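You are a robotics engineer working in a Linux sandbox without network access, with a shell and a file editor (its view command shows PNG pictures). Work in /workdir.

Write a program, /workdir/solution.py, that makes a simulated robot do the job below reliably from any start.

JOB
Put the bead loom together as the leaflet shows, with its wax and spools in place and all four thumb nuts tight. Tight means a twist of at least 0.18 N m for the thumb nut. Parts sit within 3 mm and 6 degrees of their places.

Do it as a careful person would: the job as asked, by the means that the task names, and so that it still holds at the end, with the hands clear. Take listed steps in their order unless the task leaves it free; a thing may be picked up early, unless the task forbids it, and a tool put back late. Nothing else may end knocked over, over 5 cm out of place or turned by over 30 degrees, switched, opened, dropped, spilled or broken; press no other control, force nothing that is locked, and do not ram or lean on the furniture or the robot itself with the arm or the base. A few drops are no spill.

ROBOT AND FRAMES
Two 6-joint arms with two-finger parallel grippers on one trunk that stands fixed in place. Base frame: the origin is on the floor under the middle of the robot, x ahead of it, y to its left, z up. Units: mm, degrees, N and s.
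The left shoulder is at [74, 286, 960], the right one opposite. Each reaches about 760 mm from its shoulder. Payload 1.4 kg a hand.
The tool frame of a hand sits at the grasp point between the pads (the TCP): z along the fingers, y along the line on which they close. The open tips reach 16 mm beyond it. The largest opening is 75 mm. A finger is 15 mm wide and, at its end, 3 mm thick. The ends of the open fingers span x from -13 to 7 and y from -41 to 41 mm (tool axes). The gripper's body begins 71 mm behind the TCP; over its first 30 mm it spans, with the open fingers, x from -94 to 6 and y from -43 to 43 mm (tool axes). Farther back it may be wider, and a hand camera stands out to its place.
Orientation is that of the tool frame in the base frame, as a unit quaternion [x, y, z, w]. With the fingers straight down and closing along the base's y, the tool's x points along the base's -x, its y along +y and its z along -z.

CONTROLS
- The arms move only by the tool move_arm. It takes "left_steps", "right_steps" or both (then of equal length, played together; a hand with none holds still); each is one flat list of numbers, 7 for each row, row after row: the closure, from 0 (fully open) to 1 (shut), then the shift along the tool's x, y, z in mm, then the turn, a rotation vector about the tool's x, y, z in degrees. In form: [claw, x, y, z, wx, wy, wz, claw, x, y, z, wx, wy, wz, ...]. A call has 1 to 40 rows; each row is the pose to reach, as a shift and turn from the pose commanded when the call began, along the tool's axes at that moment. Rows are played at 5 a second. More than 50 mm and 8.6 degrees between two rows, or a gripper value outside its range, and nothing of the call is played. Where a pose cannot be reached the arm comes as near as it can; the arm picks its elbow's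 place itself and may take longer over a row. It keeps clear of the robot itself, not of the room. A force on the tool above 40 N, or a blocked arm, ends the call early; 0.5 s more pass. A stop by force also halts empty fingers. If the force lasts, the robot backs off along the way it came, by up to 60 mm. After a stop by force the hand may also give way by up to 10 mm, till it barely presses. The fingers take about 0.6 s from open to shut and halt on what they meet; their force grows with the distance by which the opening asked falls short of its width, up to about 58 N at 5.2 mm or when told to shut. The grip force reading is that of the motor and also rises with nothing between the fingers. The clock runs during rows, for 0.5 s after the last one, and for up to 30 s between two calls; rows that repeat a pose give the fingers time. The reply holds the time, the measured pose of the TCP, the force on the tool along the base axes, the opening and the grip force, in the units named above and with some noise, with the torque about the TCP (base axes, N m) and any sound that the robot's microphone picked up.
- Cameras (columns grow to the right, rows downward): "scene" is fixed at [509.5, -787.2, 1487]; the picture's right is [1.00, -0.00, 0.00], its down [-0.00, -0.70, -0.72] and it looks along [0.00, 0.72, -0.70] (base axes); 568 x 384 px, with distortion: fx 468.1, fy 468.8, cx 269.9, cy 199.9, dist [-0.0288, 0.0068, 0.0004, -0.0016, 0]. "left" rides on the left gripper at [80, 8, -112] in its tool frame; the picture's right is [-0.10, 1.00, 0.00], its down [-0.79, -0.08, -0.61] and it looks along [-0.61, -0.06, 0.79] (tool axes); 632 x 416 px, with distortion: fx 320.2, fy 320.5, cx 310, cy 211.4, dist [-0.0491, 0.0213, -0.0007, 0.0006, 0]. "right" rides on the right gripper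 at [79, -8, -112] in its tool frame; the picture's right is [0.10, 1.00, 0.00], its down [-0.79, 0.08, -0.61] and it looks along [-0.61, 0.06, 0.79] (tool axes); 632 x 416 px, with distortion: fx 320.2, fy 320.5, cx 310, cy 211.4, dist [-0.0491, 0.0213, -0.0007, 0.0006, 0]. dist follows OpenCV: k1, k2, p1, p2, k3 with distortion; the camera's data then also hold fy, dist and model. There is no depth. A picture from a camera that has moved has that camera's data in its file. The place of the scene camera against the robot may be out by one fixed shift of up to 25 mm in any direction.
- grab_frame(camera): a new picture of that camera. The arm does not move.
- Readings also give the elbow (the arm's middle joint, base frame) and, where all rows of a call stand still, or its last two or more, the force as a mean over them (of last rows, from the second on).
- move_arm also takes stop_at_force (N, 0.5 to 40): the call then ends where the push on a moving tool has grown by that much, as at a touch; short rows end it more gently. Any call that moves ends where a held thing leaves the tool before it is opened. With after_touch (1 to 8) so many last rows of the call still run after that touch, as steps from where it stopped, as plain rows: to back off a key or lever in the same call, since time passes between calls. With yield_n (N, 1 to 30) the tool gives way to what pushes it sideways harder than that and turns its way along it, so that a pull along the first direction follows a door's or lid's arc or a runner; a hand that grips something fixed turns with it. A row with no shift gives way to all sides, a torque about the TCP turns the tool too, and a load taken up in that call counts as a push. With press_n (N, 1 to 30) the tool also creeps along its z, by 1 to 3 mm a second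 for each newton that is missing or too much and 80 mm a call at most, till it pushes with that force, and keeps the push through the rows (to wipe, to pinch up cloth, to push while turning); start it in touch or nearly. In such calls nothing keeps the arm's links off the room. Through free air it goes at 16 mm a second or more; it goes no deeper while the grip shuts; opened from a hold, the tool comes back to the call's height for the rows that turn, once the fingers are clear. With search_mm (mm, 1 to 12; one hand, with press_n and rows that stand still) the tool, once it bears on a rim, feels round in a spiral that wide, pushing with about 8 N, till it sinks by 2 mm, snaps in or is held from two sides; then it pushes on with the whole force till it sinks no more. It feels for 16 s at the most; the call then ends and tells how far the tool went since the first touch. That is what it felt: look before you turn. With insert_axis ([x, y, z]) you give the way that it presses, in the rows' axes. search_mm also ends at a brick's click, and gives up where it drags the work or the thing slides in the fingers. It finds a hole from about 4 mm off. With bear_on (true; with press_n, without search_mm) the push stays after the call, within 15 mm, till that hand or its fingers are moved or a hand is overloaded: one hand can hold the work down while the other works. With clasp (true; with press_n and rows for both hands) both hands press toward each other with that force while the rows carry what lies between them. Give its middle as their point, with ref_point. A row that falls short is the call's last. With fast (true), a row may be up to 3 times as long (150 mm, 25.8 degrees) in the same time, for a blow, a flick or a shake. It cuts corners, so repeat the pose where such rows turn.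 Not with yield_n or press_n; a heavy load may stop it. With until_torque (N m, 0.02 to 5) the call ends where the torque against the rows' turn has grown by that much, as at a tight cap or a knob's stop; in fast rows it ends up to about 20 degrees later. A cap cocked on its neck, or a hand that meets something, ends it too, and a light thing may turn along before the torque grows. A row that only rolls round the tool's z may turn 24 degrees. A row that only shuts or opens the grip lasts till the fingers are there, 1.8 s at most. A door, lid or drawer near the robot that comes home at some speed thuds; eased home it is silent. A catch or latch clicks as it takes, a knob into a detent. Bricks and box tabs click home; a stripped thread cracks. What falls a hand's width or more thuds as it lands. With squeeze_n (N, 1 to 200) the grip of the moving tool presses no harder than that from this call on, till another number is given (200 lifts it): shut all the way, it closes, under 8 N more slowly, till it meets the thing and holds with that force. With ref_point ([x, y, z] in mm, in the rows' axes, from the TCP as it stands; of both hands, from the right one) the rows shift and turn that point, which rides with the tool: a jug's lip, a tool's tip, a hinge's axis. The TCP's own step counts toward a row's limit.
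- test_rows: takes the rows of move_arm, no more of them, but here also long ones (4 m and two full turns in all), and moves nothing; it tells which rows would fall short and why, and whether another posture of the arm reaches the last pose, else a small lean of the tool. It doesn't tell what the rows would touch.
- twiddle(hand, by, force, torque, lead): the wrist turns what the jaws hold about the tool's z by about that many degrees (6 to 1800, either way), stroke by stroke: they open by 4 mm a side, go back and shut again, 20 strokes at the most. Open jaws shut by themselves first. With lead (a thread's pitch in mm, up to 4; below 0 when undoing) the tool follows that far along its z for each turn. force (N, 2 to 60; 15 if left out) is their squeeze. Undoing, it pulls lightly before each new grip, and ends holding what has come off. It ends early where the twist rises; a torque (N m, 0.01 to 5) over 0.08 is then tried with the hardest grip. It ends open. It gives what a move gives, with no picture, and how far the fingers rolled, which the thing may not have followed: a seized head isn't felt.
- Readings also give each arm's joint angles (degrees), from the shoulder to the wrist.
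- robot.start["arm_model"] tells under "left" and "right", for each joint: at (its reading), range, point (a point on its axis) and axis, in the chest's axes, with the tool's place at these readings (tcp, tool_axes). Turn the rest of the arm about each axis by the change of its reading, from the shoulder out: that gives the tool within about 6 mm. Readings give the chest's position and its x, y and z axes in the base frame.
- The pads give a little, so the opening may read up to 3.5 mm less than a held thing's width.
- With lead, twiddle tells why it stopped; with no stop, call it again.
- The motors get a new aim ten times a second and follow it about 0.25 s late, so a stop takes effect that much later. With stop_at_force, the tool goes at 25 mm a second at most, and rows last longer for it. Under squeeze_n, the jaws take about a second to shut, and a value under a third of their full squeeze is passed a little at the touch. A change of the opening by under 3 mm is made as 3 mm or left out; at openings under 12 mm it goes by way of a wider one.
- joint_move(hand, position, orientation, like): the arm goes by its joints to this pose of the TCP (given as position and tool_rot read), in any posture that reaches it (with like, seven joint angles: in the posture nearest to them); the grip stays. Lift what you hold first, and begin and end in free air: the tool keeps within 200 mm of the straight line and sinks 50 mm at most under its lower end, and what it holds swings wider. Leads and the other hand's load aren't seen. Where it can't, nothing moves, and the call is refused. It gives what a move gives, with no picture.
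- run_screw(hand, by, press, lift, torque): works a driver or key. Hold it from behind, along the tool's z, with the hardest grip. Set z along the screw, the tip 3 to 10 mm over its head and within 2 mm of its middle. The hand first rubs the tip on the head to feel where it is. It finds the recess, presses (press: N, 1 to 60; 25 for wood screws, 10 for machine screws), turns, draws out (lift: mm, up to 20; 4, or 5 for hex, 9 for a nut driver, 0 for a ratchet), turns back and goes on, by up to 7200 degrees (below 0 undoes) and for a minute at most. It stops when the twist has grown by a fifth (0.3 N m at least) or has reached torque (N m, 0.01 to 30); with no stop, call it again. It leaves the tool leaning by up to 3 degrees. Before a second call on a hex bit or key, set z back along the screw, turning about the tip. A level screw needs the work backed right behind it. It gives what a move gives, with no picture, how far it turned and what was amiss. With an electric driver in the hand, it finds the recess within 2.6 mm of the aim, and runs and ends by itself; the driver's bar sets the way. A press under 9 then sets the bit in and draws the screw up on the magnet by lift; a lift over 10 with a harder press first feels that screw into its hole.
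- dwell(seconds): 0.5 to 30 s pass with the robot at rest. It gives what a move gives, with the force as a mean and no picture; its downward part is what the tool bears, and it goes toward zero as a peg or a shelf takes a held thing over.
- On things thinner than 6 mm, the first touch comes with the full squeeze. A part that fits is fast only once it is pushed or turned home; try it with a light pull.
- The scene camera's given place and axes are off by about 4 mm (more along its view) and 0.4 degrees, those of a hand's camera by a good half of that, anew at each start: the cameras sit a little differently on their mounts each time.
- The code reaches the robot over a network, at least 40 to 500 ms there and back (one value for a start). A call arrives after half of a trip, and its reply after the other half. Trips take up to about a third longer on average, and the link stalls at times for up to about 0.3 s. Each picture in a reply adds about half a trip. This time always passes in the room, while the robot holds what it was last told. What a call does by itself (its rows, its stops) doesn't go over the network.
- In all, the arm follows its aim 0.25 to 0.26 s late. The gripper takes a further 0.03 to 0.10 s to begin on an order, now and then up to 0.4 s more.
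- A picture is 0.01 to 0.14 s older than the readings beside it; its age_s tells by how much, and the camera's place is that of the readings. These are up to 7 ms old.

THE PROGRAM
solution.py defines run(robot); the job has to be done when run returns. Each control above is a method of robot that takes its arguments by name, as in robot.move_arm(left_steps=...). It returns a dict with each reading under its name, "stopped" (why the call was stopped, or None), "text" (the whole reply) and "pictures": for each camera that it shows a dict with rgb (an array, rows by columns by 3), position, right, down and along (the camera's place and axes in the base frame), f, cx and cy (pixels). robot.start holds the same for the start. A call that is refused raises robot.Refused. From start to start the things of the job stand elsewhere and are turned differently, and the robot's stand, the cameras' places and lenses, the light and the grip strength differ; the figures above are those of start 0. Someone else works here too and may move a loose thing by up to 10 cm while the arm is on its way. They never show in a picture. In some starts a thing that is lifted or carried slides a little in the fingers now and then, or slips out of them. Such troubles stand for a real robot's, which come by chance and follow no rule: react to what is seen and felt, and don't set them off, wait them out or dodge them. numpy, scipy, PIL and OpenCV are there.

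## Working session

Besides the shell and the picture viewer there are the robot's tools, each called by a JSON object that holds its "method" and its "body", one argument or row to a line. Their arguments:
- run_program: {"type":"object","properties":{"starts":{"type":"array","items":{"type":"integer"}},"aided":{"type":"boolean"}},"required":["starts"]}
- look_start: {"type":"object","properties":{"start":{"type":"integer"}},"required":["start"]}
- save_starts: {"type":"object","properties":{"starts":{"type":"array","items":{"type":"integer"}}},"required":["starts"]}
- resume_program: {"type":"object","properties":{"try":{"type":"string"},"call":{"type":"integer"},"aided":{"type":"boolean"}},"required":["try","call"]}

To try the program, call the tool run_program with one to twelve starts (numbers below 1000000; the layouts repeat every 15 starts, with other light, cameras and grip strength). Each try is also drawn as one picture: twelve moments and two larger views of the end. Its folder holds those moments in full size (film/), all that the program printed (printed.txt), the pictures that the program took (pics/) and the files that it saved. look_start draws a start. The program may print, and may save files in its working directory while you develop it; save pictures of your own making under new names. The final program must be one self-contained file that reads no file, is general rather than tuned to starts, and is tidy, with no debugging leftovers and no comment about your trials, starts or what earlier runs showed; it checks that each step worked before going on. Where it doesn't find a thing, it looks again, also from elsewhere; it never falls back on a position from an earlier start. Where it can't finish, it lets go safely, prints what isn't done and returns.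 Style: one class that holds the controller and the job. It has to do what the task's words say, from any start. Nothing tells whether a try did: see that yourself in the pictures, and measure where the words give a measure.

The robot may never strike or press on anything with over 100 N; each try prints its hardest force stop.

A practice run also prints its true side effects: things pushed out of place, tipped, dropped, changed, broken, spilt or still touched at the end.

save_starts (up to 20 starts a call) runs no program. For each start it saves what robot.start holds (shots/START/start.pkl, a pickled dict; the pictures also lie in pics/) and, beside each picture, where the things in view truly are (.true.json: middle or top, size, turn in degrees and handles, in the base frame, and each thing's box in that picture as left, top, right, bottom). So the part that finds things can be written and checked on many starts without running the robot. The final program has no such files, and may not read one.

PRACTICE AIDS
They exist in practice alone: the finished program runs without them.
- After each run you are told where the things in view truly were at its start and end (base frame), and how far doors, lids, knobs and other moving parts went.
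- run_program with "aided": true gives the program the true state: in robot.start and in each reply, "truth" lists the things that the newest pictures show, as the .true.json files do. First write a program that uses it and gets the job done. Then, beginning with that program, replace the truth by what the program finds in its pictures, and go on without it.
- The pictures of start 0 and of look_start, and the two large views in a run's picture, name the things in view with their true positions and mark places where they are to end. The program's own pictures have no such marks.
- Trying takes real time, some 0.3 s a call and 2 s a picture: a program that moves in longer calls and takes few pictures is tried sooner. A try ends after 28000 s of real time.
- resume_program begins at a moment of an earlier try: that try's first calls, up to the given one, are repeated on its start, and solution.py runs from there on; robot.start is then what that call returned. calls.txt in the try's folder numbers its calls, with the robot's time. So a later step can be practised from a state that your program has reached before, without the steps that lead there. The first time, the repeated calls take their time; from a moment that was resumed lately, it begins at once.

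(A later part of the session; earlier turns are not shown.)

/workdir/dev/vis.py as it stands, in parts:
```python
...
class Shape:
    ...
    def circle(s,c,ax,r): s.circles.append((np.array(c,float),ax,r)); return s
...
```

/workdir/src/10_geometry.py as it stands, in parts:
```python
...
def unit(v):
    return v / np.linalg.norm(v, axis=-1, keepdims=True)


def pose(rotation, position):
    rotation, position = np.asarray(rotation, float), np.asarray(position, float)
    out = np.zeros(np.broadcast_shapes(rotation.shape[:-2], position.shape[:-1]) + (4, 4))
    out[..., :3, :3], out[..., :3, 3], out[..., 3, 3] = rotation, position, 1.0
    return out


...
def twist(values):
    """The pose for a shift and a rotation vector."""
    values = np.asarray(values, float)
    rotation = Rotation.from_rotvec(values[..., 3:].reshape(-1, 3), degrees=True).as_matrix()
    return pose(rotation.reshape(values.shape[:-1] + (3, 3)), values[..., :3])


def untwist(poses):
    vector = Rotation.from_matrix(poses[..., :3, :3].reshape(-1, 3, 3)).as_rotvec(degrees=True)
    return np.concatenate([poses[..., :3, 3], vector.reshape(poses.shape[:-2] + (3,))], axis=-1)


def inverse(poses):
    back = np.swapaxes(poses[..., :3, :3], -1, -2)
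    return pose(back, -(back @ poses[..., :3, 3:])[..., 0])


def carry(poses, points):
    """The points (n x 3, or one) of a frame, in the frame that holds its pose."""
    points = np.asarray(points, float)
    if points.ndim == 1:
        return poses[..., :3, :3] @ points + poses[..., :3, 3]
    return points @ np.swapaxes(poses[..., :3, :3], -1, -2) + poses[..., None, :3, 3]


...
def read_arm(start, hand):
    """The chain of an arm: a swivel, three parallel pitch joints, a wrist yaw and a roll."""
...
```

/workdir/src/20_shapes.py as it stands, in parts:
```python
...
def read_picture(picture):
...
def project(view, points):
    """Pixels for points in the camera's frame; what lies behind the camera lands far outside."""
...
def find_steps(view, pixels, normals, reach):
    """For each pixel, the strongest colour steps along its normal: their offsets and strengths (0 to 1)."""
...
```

View /workdir/v/a.png

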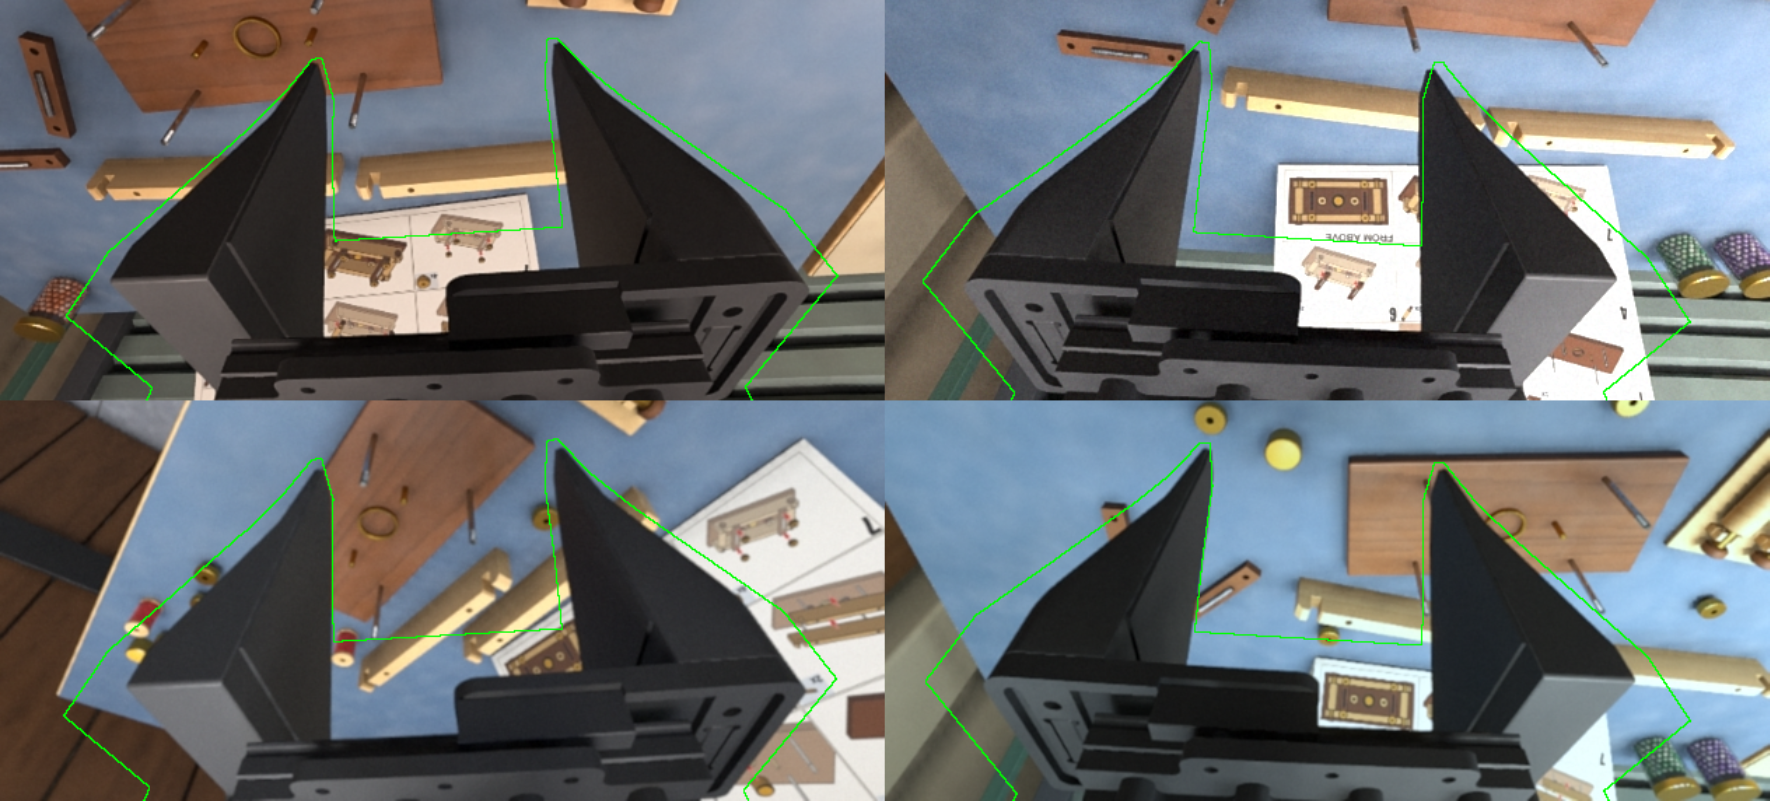

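```bash
cd /workdir/dev; cat > t2.py <<'EOF'
import glob,pickle
exec(''.join(open(f).read() for f in sorted(glob.glob('/workdir/src/[12]*.py'))))
np.set_printoptions(linewidth=200,suppress=True,precision=2)
V=[]
for s in range(15):
  for h in HANDS:
    st=pickle.load(open(f'/workdir/shots/{s}/start.pkl','rb')); v=read_picture(st['pictures'][h]); T=read_arm(st,h).tool
    T=pose(T[:3,:3],st[h+'_position']); V.append(Record(v=v,M=inverse(T)@v.given,x=np.zeros(6),h=h))
print(np.std([untwist(a.M) for a in V[::2]],axis=0))
g=np.array([3,7,12.5,22,  0,0.5,1, 5.5,5.5,-9.,-23,-37, 16])
def lines(g):
    out=[]
    for s in(-1,1):
        o=[[g[7],s*(37.5+g[0]),g[12]],[g[8],s*(37.5+g[1]),-4],[6,s*(37.5+g[2]),-20],[6,s*(37.5+g[3]),-42]]
        i=[[g[7],s*(37.5+g[4]),g[12]],[g[9],s*(37.5+g[4]),g[12]],[g[10],s*(37.5+g[5]),-4],[g[11],s*(37.5+g[6]),-20]]
        p=np.array(o[::-1]+i); out+=list(zip(p,p[1:]))
    return out
def pts(g):
    P=[];D=[]
    for (a,b),n in zip(lines(g),[8,8,12,3,6,10,8]*2): P.append(a+(np.arange(n)[:,None]+.5)/n*(b-a));D.append(np.tile(unit(b-a),(n,1)))
    return np.vstack(P),np.vstack(D)
g0=g.copy(); ng=len(g)
for sig in [5,5,4,4,3,3,2,2,1.5,1.5,1,1,1,.8,.8,.8]:
    N=ng+6*len(V);H=np.zeros((N,N));b=np.zeros(N)
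    for k,a in enumerate(V):
        P,D=pts(g);f=lambda g,x:project(a.v,carry(inverse(a.M@twist(x)),pts(g)[0]))
        uv=f(g,a.x);t=unit(project(a.v,carry(inverse(a.M@twist(a.x)),P+.1*D))-uv);n=np.c_[t[:,1],-t[:,0]]
        d,s=find_steps(a.v,uv,n,np.ceil(3*sig)); w=s**2*np.exp(-.5*(d/sig)**2);w/=w.sum(1,keepdims=True)+.1;ww=w.sum(1);a.q=ww.mean()
        J=np.array([((f(g+e[:ng]*.01,a.x+e[ng:]*.01)-uv)*n).sum(1)*100 for e in np.eye(ng+6)]).T; c=np.r_[:ng,ng+6*k:ng+6*k+6]
        H[np.ix_(c,c)]+=J.T@(J*ww[:,None]);b[c]+=J.T@(w*d).sum(1)
        W=1/np.array([2,2,2.5,.23,.23,.23])**2; H[c[ng:],c[ng:]]+=W;b[c[ng:]]-=W*a.x
    W=np.r_[[.5]*4,[20,.5,.5],[4,4],[.5]*3,100];H[:ng,:ng]+=np.diag(W);b[:ng]-=W*(g-g0)
    dx=np.linalg.solve(H,b);g+=dx[:ng]
    for k,a in enumerate(V): a.x+=dx[ng+6*k:ng+6*k+6]
print(g); E=np.array([a.x for a in V]); print(E[::2].mean(0),E[1::2].mean(0),E.std(0),np.array([a.q for a in V])); print(E[27])
ims=[]
for a in (V[4],V[27],V[23]):
    im=cv2.resize(a.v.rgb[:,:,::-1],None,fx=4,fy=4,interpolation=cv2.INTER_CUBIC)
    for u in project(a.v,carry(inverse(a.M@twist(a.x)),pts(g)[0])): cv2.circle(im,tuple(np.round((u+.5)*4-.5).astype(int)),1,(0,255,0),-1)
    ims.append(im[600:1000,560:1950])
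cv2.imwrite('/workdir/v/a.png',np.vstack(ims))
EOF
python3 t2.py
```

```text
[0.11 0.16 0.16 0.05 0.04 0.06]
[  3.32   8.26  11.46  20.95   0.4    0.88   2.01   5.88   3.92  -6.02 -24.13 -38.63  16.02]
[ 0.1  -1.18  0.76  0.02 -0.   -0.07] [ 0.71 -0.16  0.33 -0.    0.03  0.01] [1.44 1.27 2.93 0.09 0.07 0.15] [0.85 0.74 0.87 0.85 0.85 0.72 0.86 0.66 0.87 0.73 0.85 0.86 0.87 0.82 0.86 0.86 0.85 0.77 0.87 0.83 0.85 0.66 0.87 0.86 0.86 0.86 0.87 0.87 0.86 0.87]
[ 1.94 -1.94 -0.84 -0.04  0.17  0.2 ]
```

View /workdir/v/a.png

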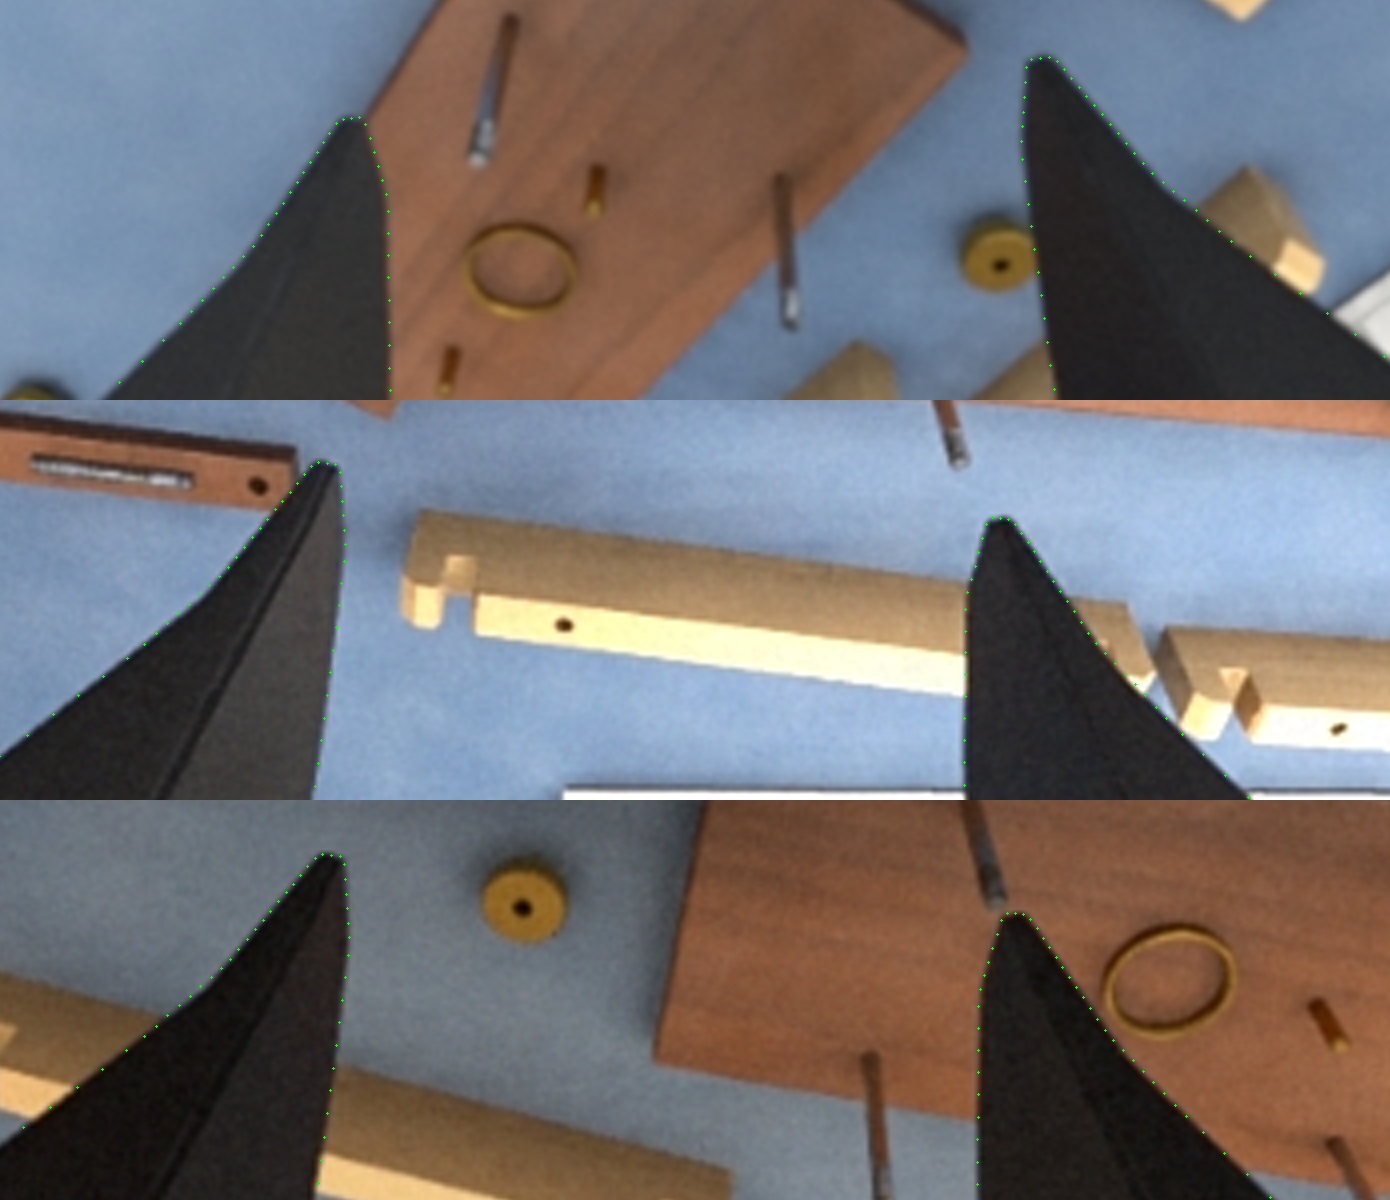

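```bash
cd /workdir && ls -la . src dev runs && cat src/10_geometry.py
```

```text
.:
total 44
drwxr-xr-x  9 agent agent 4096 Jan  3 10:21 .
drwxr-xr-x 22 root  root  4096 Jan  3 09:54 ..
drwxr-xr-x  2 agent agent 4096 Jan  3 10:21 dev
drwxr-xr-x  2 agent agent 4096 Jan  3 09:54 pics
drwxr-xr-x  6 agent agent 4096 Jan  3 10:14 runs
drwxr-xr-x 17 agent agent 4096 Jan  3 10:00 shots
-rw-r--r--  1 agent agent 6150 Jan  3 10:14 solution.py
drwxr-xr-x  2 agent agent 4096 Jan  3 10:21 src
drwxr-xr-x  3 agent agent 4096 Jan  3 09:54 start0
drwxr-xr-x  2 agent agent 4096 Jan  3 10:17 v

dev:
total 72
drwxr-xr-x 2 agent agent 4096 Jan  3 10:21 .
drwxr-xr-x 9 agent agent 4096 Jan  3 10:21 ..
-rw-r--r-- 1 agent agent 1300 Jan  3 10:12 G.json
-rw-r--r-- 1 agent agent 2167 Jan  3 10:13 a1.py
-rw-r--r-- 1 agent agent 3936 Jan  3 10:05 base.py
-rw-r--r-- 1 agent agent 2367 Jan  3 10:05 e1.py
-rw-r--r-- 1 agent agent 2214 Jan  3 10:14 e2.py
-rw-r--r-- 1 agent agent  632 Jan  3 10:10 g1.py
-rw-r--r-- 1 agent agent 3250 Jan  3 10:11 g2.py
-rw-r--r-- 1 agent agent 3418 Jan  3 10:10 geo.py
-rw-r--r-- 1 agent agent 1215 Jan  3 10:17 h1.py
-rw-r--r-- 1 agent agent 1551 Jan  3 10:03 kin.py
-rw-r--r-- 1 agent agent  276 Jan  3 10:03 lay.py
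-rw-r--r-- 1 agent agent  602 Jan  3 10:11 mont.py
-rw-r--r-- 1 agent agent 1223 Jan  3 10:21 t1.py
-rw-r--r-- 1 agent agent 2486 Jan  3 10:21 t2.py
-rw-r--r-- 1 agent agent 7017 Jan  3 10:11 vis.py

runs:
total 24
drwxr-xr-x 6 agent agent 4096 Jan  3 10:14 .
drwxr-xr-x 9 agent agent 4096 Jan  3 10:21 ..
drwxr-xr-x 3 agent agent 4096 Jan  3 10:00 002_start1
drwxr-xr-x 4 agent agent 4096 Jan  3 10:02 003_start6
drwxr-xr-x 4 agent agent 4096 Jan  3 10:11 004_start13
drwxr-xr-x 4 agent agent 4096 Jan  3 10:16 005_start13

src:
total 32
drwxr-xr-x 2 agent agent  4096 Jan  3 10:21 .
drwxr-xr-x 9 agent agent  4096 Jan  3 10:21 ..
-rw-r--r-- 1 agent agent  8853 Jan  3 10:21 10_geometry.py
-rw-r--r-- 1 agent agent 11353 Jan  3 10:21 20_shapes.py
"""Assembles the bead loom: wax, spools, sides, rollers, comb bars and thumb nuts, in the leaflet's order.

Every picture is matched against edge models of the parts. One Kalman filter takes from these
matches both the places of the parts and the errors of the arms' readings, so the hands can be
steered in the frame of the table. Units are mm, degrees, N and N m; poses are 4 x 4 matrices.
"""
from types import SimpleNamespace as Record

import cv2
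import numpy as np
from scipy.spatial.transform import Rotation

X, Y, Z = np.eye(3)
HANDS = ("left", "right")
TABLE = 740.0
FULL_OPENING = 75.0

# The loom, in the frame of its bed (origin in the middle of the underside).
BED_TOP, STUD_TOP, STUD_X, STUD_Y, PEG_X, PEG_TOP, RING_TOP = 16.5, 88.0, 80.0, 50.0, 49.0, 39.0, 22.0
SIDE_HEIGHT, NOTCH_X, NOTCH_FLOOR, AXLE_RADIUS = 46.0, 118.0, 25.3, 5.0
COMB_HEIGHT, NUT_HEIGHT = 11.3, 16.6
REST_AXLE_HEIGHT, REST_AXLE_X = 22.6, 30.0

# A finger in the tool frame, by level: z, x of its back edge, thickness. Its front edge is straight.
FINGER = np.array([[16.0, -10.0, 3.0], [-4.0, -24.0, 7.5], [-20.0, -38.0, 13.5],
                   [-42.0, -62.0, 23.5], [-58.0, -94.0, 31.0], [-72.0, -94.0, 31.0]])
FINGER_FRONT = 6.5


# ---------------------------------------------------------------------------------------- poses

def unit(v):
    return v / np.linalg.norm(v, axis=-1, keepdims=True)


def pose(rotation, position):
    rotation, position = np.asarray(rotation, float), np.asarray(position, float)
    out = np.zeros(np.broadcast_shapes(rotation.shape[:-2], position.shape[:-1]) + (4, 4))
    out[..., :3, :3], out[..., :3, 3], out[..., 3, 3] = rotation, position, 1.0
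    return out


def shift(vector):
    return pose(np.eye(3), vector)


def turn(axis, degrees):
    vector = np.asarray(axis, float) * np.asarray(degrees, float)[..., None]
    return twist(np.concatenate([np.zeros_like(vector), vector], axis=-1))


def twist(values):
    """The pose for a shift and a rotation vector."""
    values = np.asarray(values, float)
    rotation = Rotation.from_rotvec(values[..., 3:].reshape(-1, 3), degrees=True).as_matrix()
    return pose(rotation.reshape(values.shape[:-1] + (3, 3)), values[..., :3])


def untwist(poses):
    vector = Rotation.from_matrix(poses[..., :3, :3].reshape(-1, 3, 3)).as_rotvec(degrees=True)
    return np.concatenate([poses[..., :3, 3], vector.reshape(poses.shape[:-2] + (3,))], axis=-1)


def inverse(poses):
    back = np.swapaxes(poses[..., :3, :3], -1, -2)
    return pose(back, -(back @ poses[..., :3, 3:])[..., 0])


def carry(poses, points):
    """The points (n x 3, or one) of a frame, in the frame that holds its pose."""
    points = np.asarray(points, float)
    if points.ndim == 1:
        return poses[..., :3, :3] @ points + poses[..., :3, 3]
    return points @ np.swapaxes(poses[..., :3, :3], -1, -2) + poses[..., None, :3, 3]


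def standing(x, y, yaw, z=TABLE):
    return shift([x, y, z]) @ turn(Z, yaw)


def heading(poses):
    return np.degrees(np.arctan2(poses[..., 1, 0], poses[..., 0, 0]))


def tilt(poses):
    """The angle between a frame's z and the vertical, whichever way up it is."""
    return np.degrees(np.arccos(np.minimum(np.abs(poses[..., 2, 2]), 1.0)))


def wrap(degrees, period=360.0):
    return (degrees + period / 2) % period - period / 2


def blend(start, goal, step, turn_step=6.0):
    """Poses along the straight way from start to goal, the goal included."""
    way = untwist(inverse(start) @ goal)
    count = max(1, int(np.ceil(max(np.linalg.norm(way[:3]) / step, np.linalg.norm(way[3:]) / turn_step))))
    return start @ twist(np.arange(1, count + 1)[:, None] / count * way)


def pointing(yaw, lean=0.0, roll=0.0):
    """The tool with its fingers down and forward by lean, facing yaw, rolled about the fingers."""
    return turn(Z, yaw) @ turn(Y, 180.0 - np.asarray(lean, float)) @ turn(Z, roll)


# ----------------------------------------------------------------------------------------- arms

def read_arm(start, hand):
    """The chain of an arm: a swivel, three parallel pitch joints, a wrist yaw and a roll."""
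    model = start["arm_model"][hand]
    chest = pose(np.transpose(start["chest axes"]), start["chest position"])
    live = [i for i, (low, high) in enumerate(model["range"]) if low < high]
    axes = Rotation.from_matrix(np.transpose(model["tool_axes"])).as_matrix()
    arm = Record(at=np.array(model["at"])[live], limits=np.array(model["range"])[live],
                 points=carry(chest, np.array(model["point"])[live]), tool=chest @ pose(axes, model["tcp"]),
                 axes=unit(np.array(model["axis"])[live] @ chest[:3, :3].T))
    arm.base = arm.points[0]
    wrist = arm.points[5] + arm.axes[5] * ((arm.points[4] - arm.points[5]) @ arm.axes[5])
    arm.wrist = carry(inverse(arm.tool), wrist)
    arm.outward = np.cross(arm.axes[1], Z)
    arm.plane = [complex((p - arm.base) @ arm.outward, (p - arm.base)[2]) for p in (*arm.points[1:4], wrist)]
    return arm


def forward(arm, joints):
    """The tool's pose, and each joint's point and axis, for joint angles (... x 6)."""
    chain, points, axes = shift(np.zeros(joints.shape[:-1] + (3,))), [], []
    for i, (point, axis) in enumerate(zip(arm.points, arm.axes)):
        points.append(carry(chain, point))
        axes.append(chain[..., :3, :3] @ axis)
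        chain = chain @ shift(point) @ turn(axis, joints[..., i] - arm.at[i]) @ shift(-point)
    return chain @ arm.tool, np.stack(points, axis=-2), np.stack(axes, axis=-2)


def joints_for(arm, tools):
    """The joint angles for tool poses, and how many degrees they keep from their nearest limit."""
    def angle(first, second, axis):
        return np.degrees(np.arctan2((np.cross(first, second) * axis).sum(-1), (first * second).sum(-1)))

    def wrist_angles(frames, outward):
        normal, along = np.cross(Z, outward), frames[..., :3, 2]
        hinge = unit(np.cross(normal, along))
        pitch = (hinge * outward).sum(-1) + 1j * hinge[..., 2]
        return hinge, pitch, angle(normal, along, hinge), angle(hinge, frames[..., :3, 0], along)

    shoulder, elbow, knuckle, wrist = arm.plane
    offset = carry(tools, arm.wrist) - arm.base
    outward = unit(offset * [1, 1, 0])
    hinge, pitch_0, yaw_0, roll_0 = wrist_angles(arm.tool, arm.outward)
    _, pitch, yaw, roll = wrist_angles(tools, outward)
    span = (offset * outward).sum(-1) + 1j * offset[..., 2] + (knuckle - wrist) * pitch / pitch_0 - shoulder
    upper, fore = abs(elbow - shoulder), abs(knuckle - elbow)
    cosine = (np.abs(span) ** 2 - upper ** 2 - fore ** 2) / (2 * upper * fore)
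    bend = np.arccos(np.clip(cosine, -1, 1))
    lift = -np.angle(span / (upper + fore * np.exp(-1j * bend)) / (elbow - shoulder), deg=True)
    fold = np.degrees(bend) + np.angle((knuckle - elbow) / (elbow - shoulder), deg=True)
    change = np.stack([angle(arm.outward, outward, arm.axes[0]), lift, fold,
                       -np.angle(pitch / pitch_0, deg=True) - lift - fold,
                       (yaw - yaw_0) * np.sign(hinge @ arm.axes[4]),
                       (roll - roll_0) * np.sign(arm.tool[:3, 2] @ arm.axes[5])], axis=-1)
    middle = arm.limits.mean(axis=1)
    joints = middle + wrap(arm.at + change - middle)
    slack = np.minimum(joints - arm.limits[:, 0], arm.limits[:, 1] - joints).min(axis=-1)
    stretch = np.where(cosine < 1, np.degrees(bend), -np.degrees(np.arccosh(np.maximum(cosine, 1))))
    return joints, np.minimum(slack, (stretch - 10.0) / 2)


# An arm's errors: joint offsets, sag under gravity, play, its base, a remainder that changes as
# it moves, and its camera's mount. These are their usual values and their spreads.
OFFSET, SAG, PLAY, BASE, REMAINDER, MOUNT = (slice(6 * i, 6 * i + 6) for i in range(6))
ARM_ERRORS = np.r_[np.zeros(6), 0, .06, .04, .15, .1, .1, 0, .2, .2, .2, .15, .1, np.zeros(18)]
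ARM_SPREAD = np.r_[1, 1.5, 1.5, 3, 2, 2, 0, .08, .08, .15, .15, .15, 0, .15, .15, .15, .15, .15,
                   12, 12, 12, 1.2, 1.2, 1.2, .5, .5, .5, .15, .15, .15, 2, 2, 3, .25, .25, .25]


def true_tool(arm, errors, read):
    """Where the tool truly is when it reads as given."""
    joints, _ = joints_for(arm, read)
    nominal, points, axes = forward(arm, joints)
    hand = carry(nominal, [-43.0, 0.0, -130.0])
    load = np.zeros(joints.shape)
    for centre, mass, carried_by in ((hand, 1.2, 6), (points[..., 3, :], 0.8, 3), (points[..., 2, :], 1.2, 2)):
        lever = (np.cross(centre[..., None, :] - points, -Z) * axes).sum(-1) / 100
        load[..., :carried_by] += mass * lever[..., :carried_by]
    bent = joints + errors[..., OFFSET] + errors[..., SAG] * load + errors[..., PLAY] * np.tanh(5 * load)
    base = shift(arm.base) @ twist(errors[..., BASE]) @ shift(-arm.base)
    return base @ forward(arm, bent)[0] @ inverse(nominal) @ read @ twist(errors[..., REMAINDER])
```

```bash
cd /workdir && cat src/20_shapes.py && cat dev/base.py && cat dev/lay.py
```

```text
# --------------------------------------------------------------------------------------- shapes

def shape(boxes=(), rods=(), lines=(), circles=()):
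    """A part's model: solid boxes (low, high) and rods (end, end, radius), and the edges to look for."""
    def arrays(items):
        return [[np.array(value, float) for value in item] for item in items]

    model = Record(boxes=[(np.minimum(a, b), np.maximum(a, b)) for a, b in arrays(boxes)],
                   rods=arrays(rods), lines=arrays(lines), circles=arrays(circles))
    model.hulls = [box_corners(low, high) for low, high in model.boxes]
    model.hulls += [np.vstack([ring(end, unit(b - a), radius, 16)[0] for end in (a, b)]) for a, b, radius in model.rods]
    model.corners = np.vstack(model.hulls)
    model.low, model.high = model.corners.min(axis=0), model.corners.max(axis=0)
    return model


def box_corners(low, high):
    return np.array([[x, y, z] for x in (low[0], high[0]) for y in (low[1], high[1]) for z in (low[2], high[2])], float)


def box_edges(low, high):
    corners = box_corners(low, high)
    return [(corners[i], corners[i + bit]) for i in range(8) for bit in (1, 2, 4) if not i & bit]


def ring(centre, axis, radius, count):
    """Points round a circle, and its direction at each."""
    first = unit(np.cross(axis, X if abs(axis[0]) < 0.7 else Y))
    angles = np.arange(count)[:, None] * 2 * np.pi / count
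    spokes = np.cos(angles) * first + np.sin(angles) * np.cross(axis, first)
    return centre + radius * spokes, np.cross(axis, spokes)


def build_shapes():
    """The models of all parts. Long parts lie along their x; all but the roller have z = 0 below."""
    both = (-1, 1)
    posts = [([i * STUD_X, j * STUD_Y], STUD_TOP - 0.8, 2.9) for i in both for j in both]
    posts += [([i * PEG_X, 0], PEG_TOP - 0.6, 2.9) for i in both]
    slab = ([-150, -70, 0], [150, 70, BED_TOP])
    bed = shape([slab], [([*at, BED_TOP], [*at, top], radius) for at, top, radius in posts], box_edges(*slab),
                [([*at, top], Z, radius) for at, top, radius in posts] + [(RING_TOP * Z, Z, r) for r in (17.8, 19.8)])

    inner, outer, top, half = NOTCH_X - 5.7, NOTCH_X + 5.7, SIDE_HEIGHT, 9.15
    profile = [(138, 0), (138, top - 3), (135, top), (outer + 2, top), (outer, top - 3), (outer, NOTCH_FLOOR),
               (inner, NOTCH_FLOOR), (inner, top - 3), (inner - 1.5, top)]
    profile += [(-x, z) for x, z in reversed(profile)]
    side = shape([([-138, -half, 0], [138, half, NOTCH_FLOOR]), ([-inner, -half, 0], [inner, half, top - 2]),
                  ([1.5 - inner, -half, 0], [inner - 1.5, half, top])]
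                 + [([i * outer, -half, 0], [i * 138, half, top - 3]) for i in both],
                 lines=[([x, j * half, z], [u, j * half, w]) for j in both
                        for (x, z), (u, w) in zip(profile, profile[1:] + profile[:1])]
                 + [([x, -half, z], [x, half, z]) for x, z in profile],
                 circles=[([i * STUD_X, 0, top], Z, 3.3) for i in both])

    bar = ([-62, -11, 0], [62, 11, COMB_HEIGHT])
    comb = shape([bar], [([-30, 0, COMB_HEIGHT + 3], [30, 0, COMB_HEIGHT + 3], 3.4)], box_edges(*bar),
                 [([i * STUD_Y, 0, COMB_HEIGHT], Z, 3.6) for i in both])
    roller = shape(rods=[(-39.4 * X, 39.4 * X, 13.0)] + [(i * 39.4 * X, i * 62.5 * X, AXLE_RADIUS) for i in both]
                   + [(i * 62.5 * X, i * 71.4 * X, 10.8) for i in both],
                   circles=[(i * x * X, X, r) for i in both for x, r in ((39.4, 13.0), (62.5, 10.8), (71.4, 10.8))])
    board = ([-85, -62, 0], [85, 62, 6.4])
    rest = shape([board] + [([i * 46, j * REST_AXLE_X + k * 6, 6], [i * 54, j * REST_AXLE_X + k * 12, 26])
                            for i in both for j in both for k in both], lines=box_edges(*board))
    nut = shape(rods=[(6.4 * Z, 16.3 * Z, 12.7), (0 * Z, 6.4 * Z, 7.2)],
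                circles=[(16.3 * Z, Z, 12.7), (6.4 * Z, Z, 12.7), (16.3 * Z, Z, 3.1)])
    wax = shape(rods=[(0 * Z, 18.5 * Z, 15.8)], circles=[(0 * Z, Z, 15.8), (18.5 * Z, Z, 15.8), (19.6 * Z, Z, 14.5)])
    spool = shape(rods=[(0 * Z, 3 * Z, 13.5), (3 * Z, 36.3 * Z, 13.0), (36.3 * Z, 39.3 * Z, 13.5)],
                  circles=[(z * Z, Z, r) for z, r in ((0, 13.5), (3, 13), (36.3, 13.5), (39.3, 13.5), (39.3, 3.4))])
    return dict(bed=bed, side=side, comb=comb, roller=roller, rest=rest, nut=nut, wax=wax, spool=spool)


SHAPES = build_shapes()


def edge_points(model, eye, spacing):
    """Points on a model's edges and outlines as seen from eye, and the edge's direction at each."""
    lines, points, directions = list(model.lines), [], []
    for a, b, radius in model.rods:
        axis = unit(b - a)
        across = eye - a - axis * ((eye - a) @ axis)
        near = min(radius / np.linalg.norm(across), 1.0)
        for sign in (-1, 1):
            rim = radius * (near * unit(across) + sign * np.sqrt(1 - near ** 2) * np.cross(axis, unit(across)))
            lines.append((a + rim, b + rim))
    for a, b in lines:
        count = max(1, int(np.linalg.norm(b - a) / spacing))
        points.append(a + (np.arange(count)[:, None] + 0.5) / count * (b - a))
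        directions.append(np.tile(unit(b - a), (count, 1)))
    for centre, axis, radius in model.circles:
        on_ring, along = ring(centre, axis, radius, max(10, int(6.3 * radius / spacing)))
        points.append(on_ring)
        directions.append(along)
    return np.vstack(points), np.vstack(directions)


def hides(model, eye, points, skin=0.25):
    """For each point, whether the model's solids stand between it and the eye."""
    rays = points - eye
    rays[np.abs(rays) < 1e-9] = 1e-9
    hidden = np.zeros(len(points), bool)
    for low, high in model.boxes:
        first, second = (low + skin - eye) / rays, (high - skin - eye) / rays
        enter, leave = np.minimum(first, second).max(axis=1), np.maximum(first, second).min(axis=1)
        hidden |= (enter < leave) & (enter < 1) & (leave > 0)
    for a, b, radius in model.rods:
        axis, start = unit(b - a), eye - a
        along, height = rays @ axis, start @ axis
        across, off = rays - along[:, None] * axis, start - height * axis
        square, mixed = (across ** 2).sum(axis=1), across @ off
        root = np.sqrt(np.maximum(mixed ** 2 - square * (off @ off - (radius - skin) ** 2), 0))
        first, second = (skin - height) / along, (np.linalg.norm(b - a) - skin - height) / along
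        enter = np.maximum((-mixed - root) / square, np.minimum(first, second))
        leave = np.minimum((-mixed + root) / square, np.maximum(first, second))
        hidden |= (enter < leave) & (enter < 1) & (leave > 0)
    return hidden


def hand_hulls(opening):
    """Convex pieces of the gripper in the tool frame."""
    hulls = [box_corners([-94, -45, -101], [6, 45, -71]), box_corners([-94, -opening / 2, -72], [6, opening / 2, -58])]
    for sign in (-1, 1):
        levels = [[[x, sign * (opening / 2 + y), z] for x in (back, FINGER_FRONT) for y in (0, thickness)]
                  for z, back, thickness in FINGER]
        hulls += [np.array(lower + upper) for lower, upper in zip(levels, levels[1:])]
    return hulls


# ------------------------------------------------------------------------------------- pictures

def read_picture(picture):
    axes = Rotation.from_matrix(np.transpose([picture["right"], picture["down"], picture["along"]])).as_matrix()
    rgb = np.asarray(picture["rgb"])
    return Record(rgb=rgb, image=cv2.GaussianBlur(rgb.astype(np.float32), (0, 0), 0.5),
                  size=np.array(rgb.shape[1::-1]), given=pose(axes, picture["position"]),
                  focal=np.array([picture["f"], picture.get("fy", picture["f"])]),
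                  centre=np.array([picture["cx"], picture["cy"]]),
                  distortion=np.array(picture.get("dist", np.zeros(5)), float), blocked=np.zeros(rgb.shape[:2], bool))


def project(view, points):
    """Pixels for points in the camera's frame; what lies behind the camera lands far outside."""
    k1, k2, p1, p2, _ = view.distortion
    depth = np.maximum(points[..., 2], 1.0)
    x, y = points[..., 0] / depth, points[..., 1] / depth
    square = np.minimum(x * x + y * y, 2.0)
    radial = 1 + square * (k1 + square * k2)
    bend_x, bend_y = np.clip(x, -2, 2), np.clip(y, -2, 2)
    pixels = np.stack([x * radial + 2 * p1 * bend_x * bend_y + p2 * (square + 2 * bend_x ** 2),
                       y * radial + 2 * p2 * bend_x * bend_y + p1 * (square + 2 * bend_y ** 2)], axis=-1)
    return np.clip(pixels * view.focal + view.centre, -9999, 9999)


def in_sight(view, pixels, border=3):
    inside = ((pixels > border) & (pixels < view.size - 1 - border)).all(axis=-1)
    columns, rows = np.moveaxis(np.where(inside[..., None], np.round(pixels), 0).astype(int), -1, 0)
    return inside & ~view.blocked[rows, columns]


def silhouette(view, hulls):
    """The pixels that convex solids, given in the camera's frame, cover."""
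    mask = np.zeros(view.blocked.shape, np.uint8)
    for hull in hulls:
        ahead = hull[hull[:, 2] > 15]
        if len(ahead) >= 3:
            outline = cv2.convexHull(np.round(project(view, ahead) * 8).astype(np.int32))
            cv2.fillConvexPoly(mask, outline, 1, shift=3)
    return mask


def visible_edges(view, model, placed, solids, pitch=3.0):
    """The model's edge points that the view shows, their pixels and normals; poses are in the camera's frame."""
    eye = inverse(placed)[:3, 3]
    points, directions = edge_points(model, eye, pitch * np.linalg.norm(eye) / view.focal[0])
    seen = carry(placed, points)
    pixels = project(view, seen)
    along = project(view, carry(placed, points + 0.2 * directions)) - pixels
    length = np.linalg.norm(along, axis=1)
    keep = np.flatnonzero((seen[:, 2] > 20) & in_sight(view, pixels) & (length * seen[:, 2] > 0.05 * view.focal[0]))
    for other, at in solids:
        if len(keep):
            back = inverse(at)
            keep = keep[~hides(other, back[:3, 3], carry(back, seen[keep]))]
    along = along[keep] / length[keep, None]
    return points[keep], pixels[keep], np.c_[along[:, 1], -along[:, 0]]


def find_steps(view, pixels, normals, reach):
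    """For each pixel, the strongest colour steps along its normal: their offsets and strengths (0 to 1)."""
    offsets = np.arange(-reach - 1, reach + 1.01, 0.5)
    line = pixels[:, None] + offsets[:, None] * normals[:, None]
    aside = np.c_[-normals[:, 1], normals[:, 0]][:, None]
    before, middle, after = (cv2.remap(view.image, (line + side * aside).astype(np.float32), None, cv2.INTER_LINEAR,
                                       borderMode=cv2.BORDER_REPLICATE) for side in (-1, 0, 1))
    profile = (before + middle + after) / 3
    slope = np.linalg.norm(profile[:, 2:] - profile[:, :-2], axis=2)
    askew = np.linalg.norm(after - before, axis=2)[:, 2:-2] / 2
    left, peak, right = slope[:, :-2], slope[:, 1:-1], slope[:, 2:]
    fine = np.clip(0.25 * (left - right) / np.minimum(left - 2 * peak + right, -1e-6), -0.3, 0.3)
    strength = np.maximum((peak - askew) / (profile[:, 2:-2].mean(axis=2) + 25) - 0.025, 0)
    strength *= (peak >= left) & (peak > right)
    best = np.argsort(-strength, axis=1)[:, :6]
    strength = np.take_along_axis(strength, best, axis=1)
    return np.take_along_axis(offsets[2:-2] + fine, best, axis=1), strength / (strength + 0.1)
import numpy as np, pickle, time
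from scipy.spatial.transform import Rotation as Rot
IDX=[0,1,3,4,5,6]
def rot(a,deg):
    return Rot.from_rotvec(np.asarray(a,float)*np.radians(deg)).as_matrix()
class Arm:
    def __init__(s,start,h):
        m=start['arm_model'][h]; c=np.array(start['chest position'])
        s.at=np.array(m['at'])[IDX]; s.rng=np.array(m['range'])[IDX]
        s.pt=np.array(m['point'])[IDX]+c; s.ax=np.array(m['axis'])[IDX]; s.ax/=np.linalg.norm(s.ax,axis=1)[:,None]
        s.tcp=np.array(m['tcp'])+c; s.R=Rot.from_matrix(np.array(m['tool_axes']).T).as_matrix()
    def fk(s,q,jac=False):
        R=np.eye(3);t=np.zeros(3);A=[];P=[]
        for i in range(6):
            A.append(R@s.ax[i]);P.append(R@s.pt[i]+t)
            Q=rot(s.ax[i],q[i]-s.at[i]); t=t+R@(s.pt[i]-Q@s.pt[i]); R=R@Q
        p=R@s.tcp+t; Rt=R@s.R
        if not jac: return p,Rt
        A=np.array(A);P=np.array(P)
        return p,Rt,np.vstack([np.cross(A,p-P).T,A.T]),P
    def ik(s,p,R,q0=(0,40,60,70,90,0),it=40,margin=3):
        q=np.array(q0,float)
        for _ in range(it):
            a,B,J,_=s.fk(q,True)
            e=np.r_[p-a,200*Rot.from_matrix(R@B.T).as_rotvec()]
            if np.linalg.norm(e)<0.05: break
            J=J*np.array([1,1,1,200,200,200])[:,None]
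            dq=np.degrees(np.linalg.solve(J.T@J+25*np.eye(6),J.T@e))
            dq*=min(1,20/np.abs(dq).max())
            q=np.clip(q+dq,s.rng[:,0]+margin,s.rng[:,1]-margin)
        return q,np.linalg.norm(e)
def down(yaw,pitch=0,roll=0):
    return rot([0,0,1],yaw)@rot([0,1,0],-pitch)@rot([0,0,1],roll)@np.diag([-1.,1,-1])
def pose(r,h):
    return np.array(r[h+'_position'],float), Rot.from_quat(r[h+'_tool_rot']).as_matrix()
LOG=[]
class C:
    def __init__(s,robot):
        s.robot=robot; s.r=robot.start; s.arm={h:Arm(s.r,h) for h in('left','right')}
        s.cmd={h:pose(s.r,h) for h in s.arm}; s.claw={h:0 for h in s.arm}; s.truth=s.r.get('truth')
        LOG.append(('start',s.r))
    def q(s,h): return np.array(s.r[h+'_joint angles'])[IDX]
    def rows(s,h,poses,**kw):
        p0,R0=s.cmd[h]
        while poses:
            part,poses=poses[:40],poses[40:]
            p0,R0=s.cmd[h]; rows=[]
            for p,R in part: rows+=[s.claw[h],*(R0.T@(p-p0)),*Rot.from_matrix(R0.T@R).as_rotvec(degrees=True)]
            s.r=s.robot.move_arm(**{h+'_steps':[float(x) for x in rows]},**kw)
            s.cmd[h]=part[-1]
            LOG.append(('move',dict(s.r,hand=h,cmd=s.cmd[h])))
            if s.r['stopped'] or 'out of reach' in s.r['text']:
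                print('   !!',s.r['stopped'],s.note()); s.cmd[h]=pose(s.r,h); break
    def note(s):
        return [l for l in s.r['text'].split('\n') if not l.startswith(('left_','right_','chest','clock')) and 'joints allow' not in l]
    def err(s,h):
        p,R=pose(s.r,h); a,B=s.cmd[h]
        return np.round(p-a,1),np.round(Rot.from_matrix(R@B.T).as_rotvec(degrees=True),1)
    def goq(s,h,q):
        A=s.arm[h]; q0,_=A.ik(*s.cmd[h],s.q(h),margin=0)
        n=int(np.ceil(np.abs(q-q0).max()/4))+1
        s.rows(h,[A.fk(q0+(q-q0)*i/n) for i in range(1,n+1)])
    def line(s,h,p,R=None,step=30,**kw):
        p0,R0=s.cmd[h]; R=R0 if R is None else R; p=np.array(p,float)
        w=Rot.from_matrix(R@R0.T).as_rotvec()
        n=int(max(1,np.ceil(np.linalg.norm(p-p0)/step),np.ceil(np.degrees(np.linalg.norm(w))/7)))
        s.rows(h,[(p0+(p-p0)*i/n,Rot.from_rotvec(w*i/n).as_matrix()@R0) for i in range(1,n+1)],**kw)
    def go(s,h,p,R):
        q,e=s.arm[h].ik(np.array(p,float),R)
        if e>0.5: print('no ik',p); return False
        s.goq(h,q); return True
    def grab(s,h,tag=''):
        r=s.robot.grab_frame(camera=h); s.truth=r.get('truth')
        LOG.append(('pic',dict(s.r,pic=r['pictures'][h],cam=h,tag=tag,truth=r.get('truth'))))
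        return r['pictures'][h]
    def find(s,name): return [t for t in s.truth if t['name']==name]
def save(): pickle.dump(LOG,open('log.pkl','wb'))
import json,pickle,numpy as np
def layout(s):
    T={}
    for c in ['scene','left','right']:
        for t in json.load(open(f'/workdir/shots/{s}/pics/000_{c}.true.json'))['things']:
            T[(t['name'],tuple(t['centre']))]=t
    return [t for k,t in sorted(T.items())]
```

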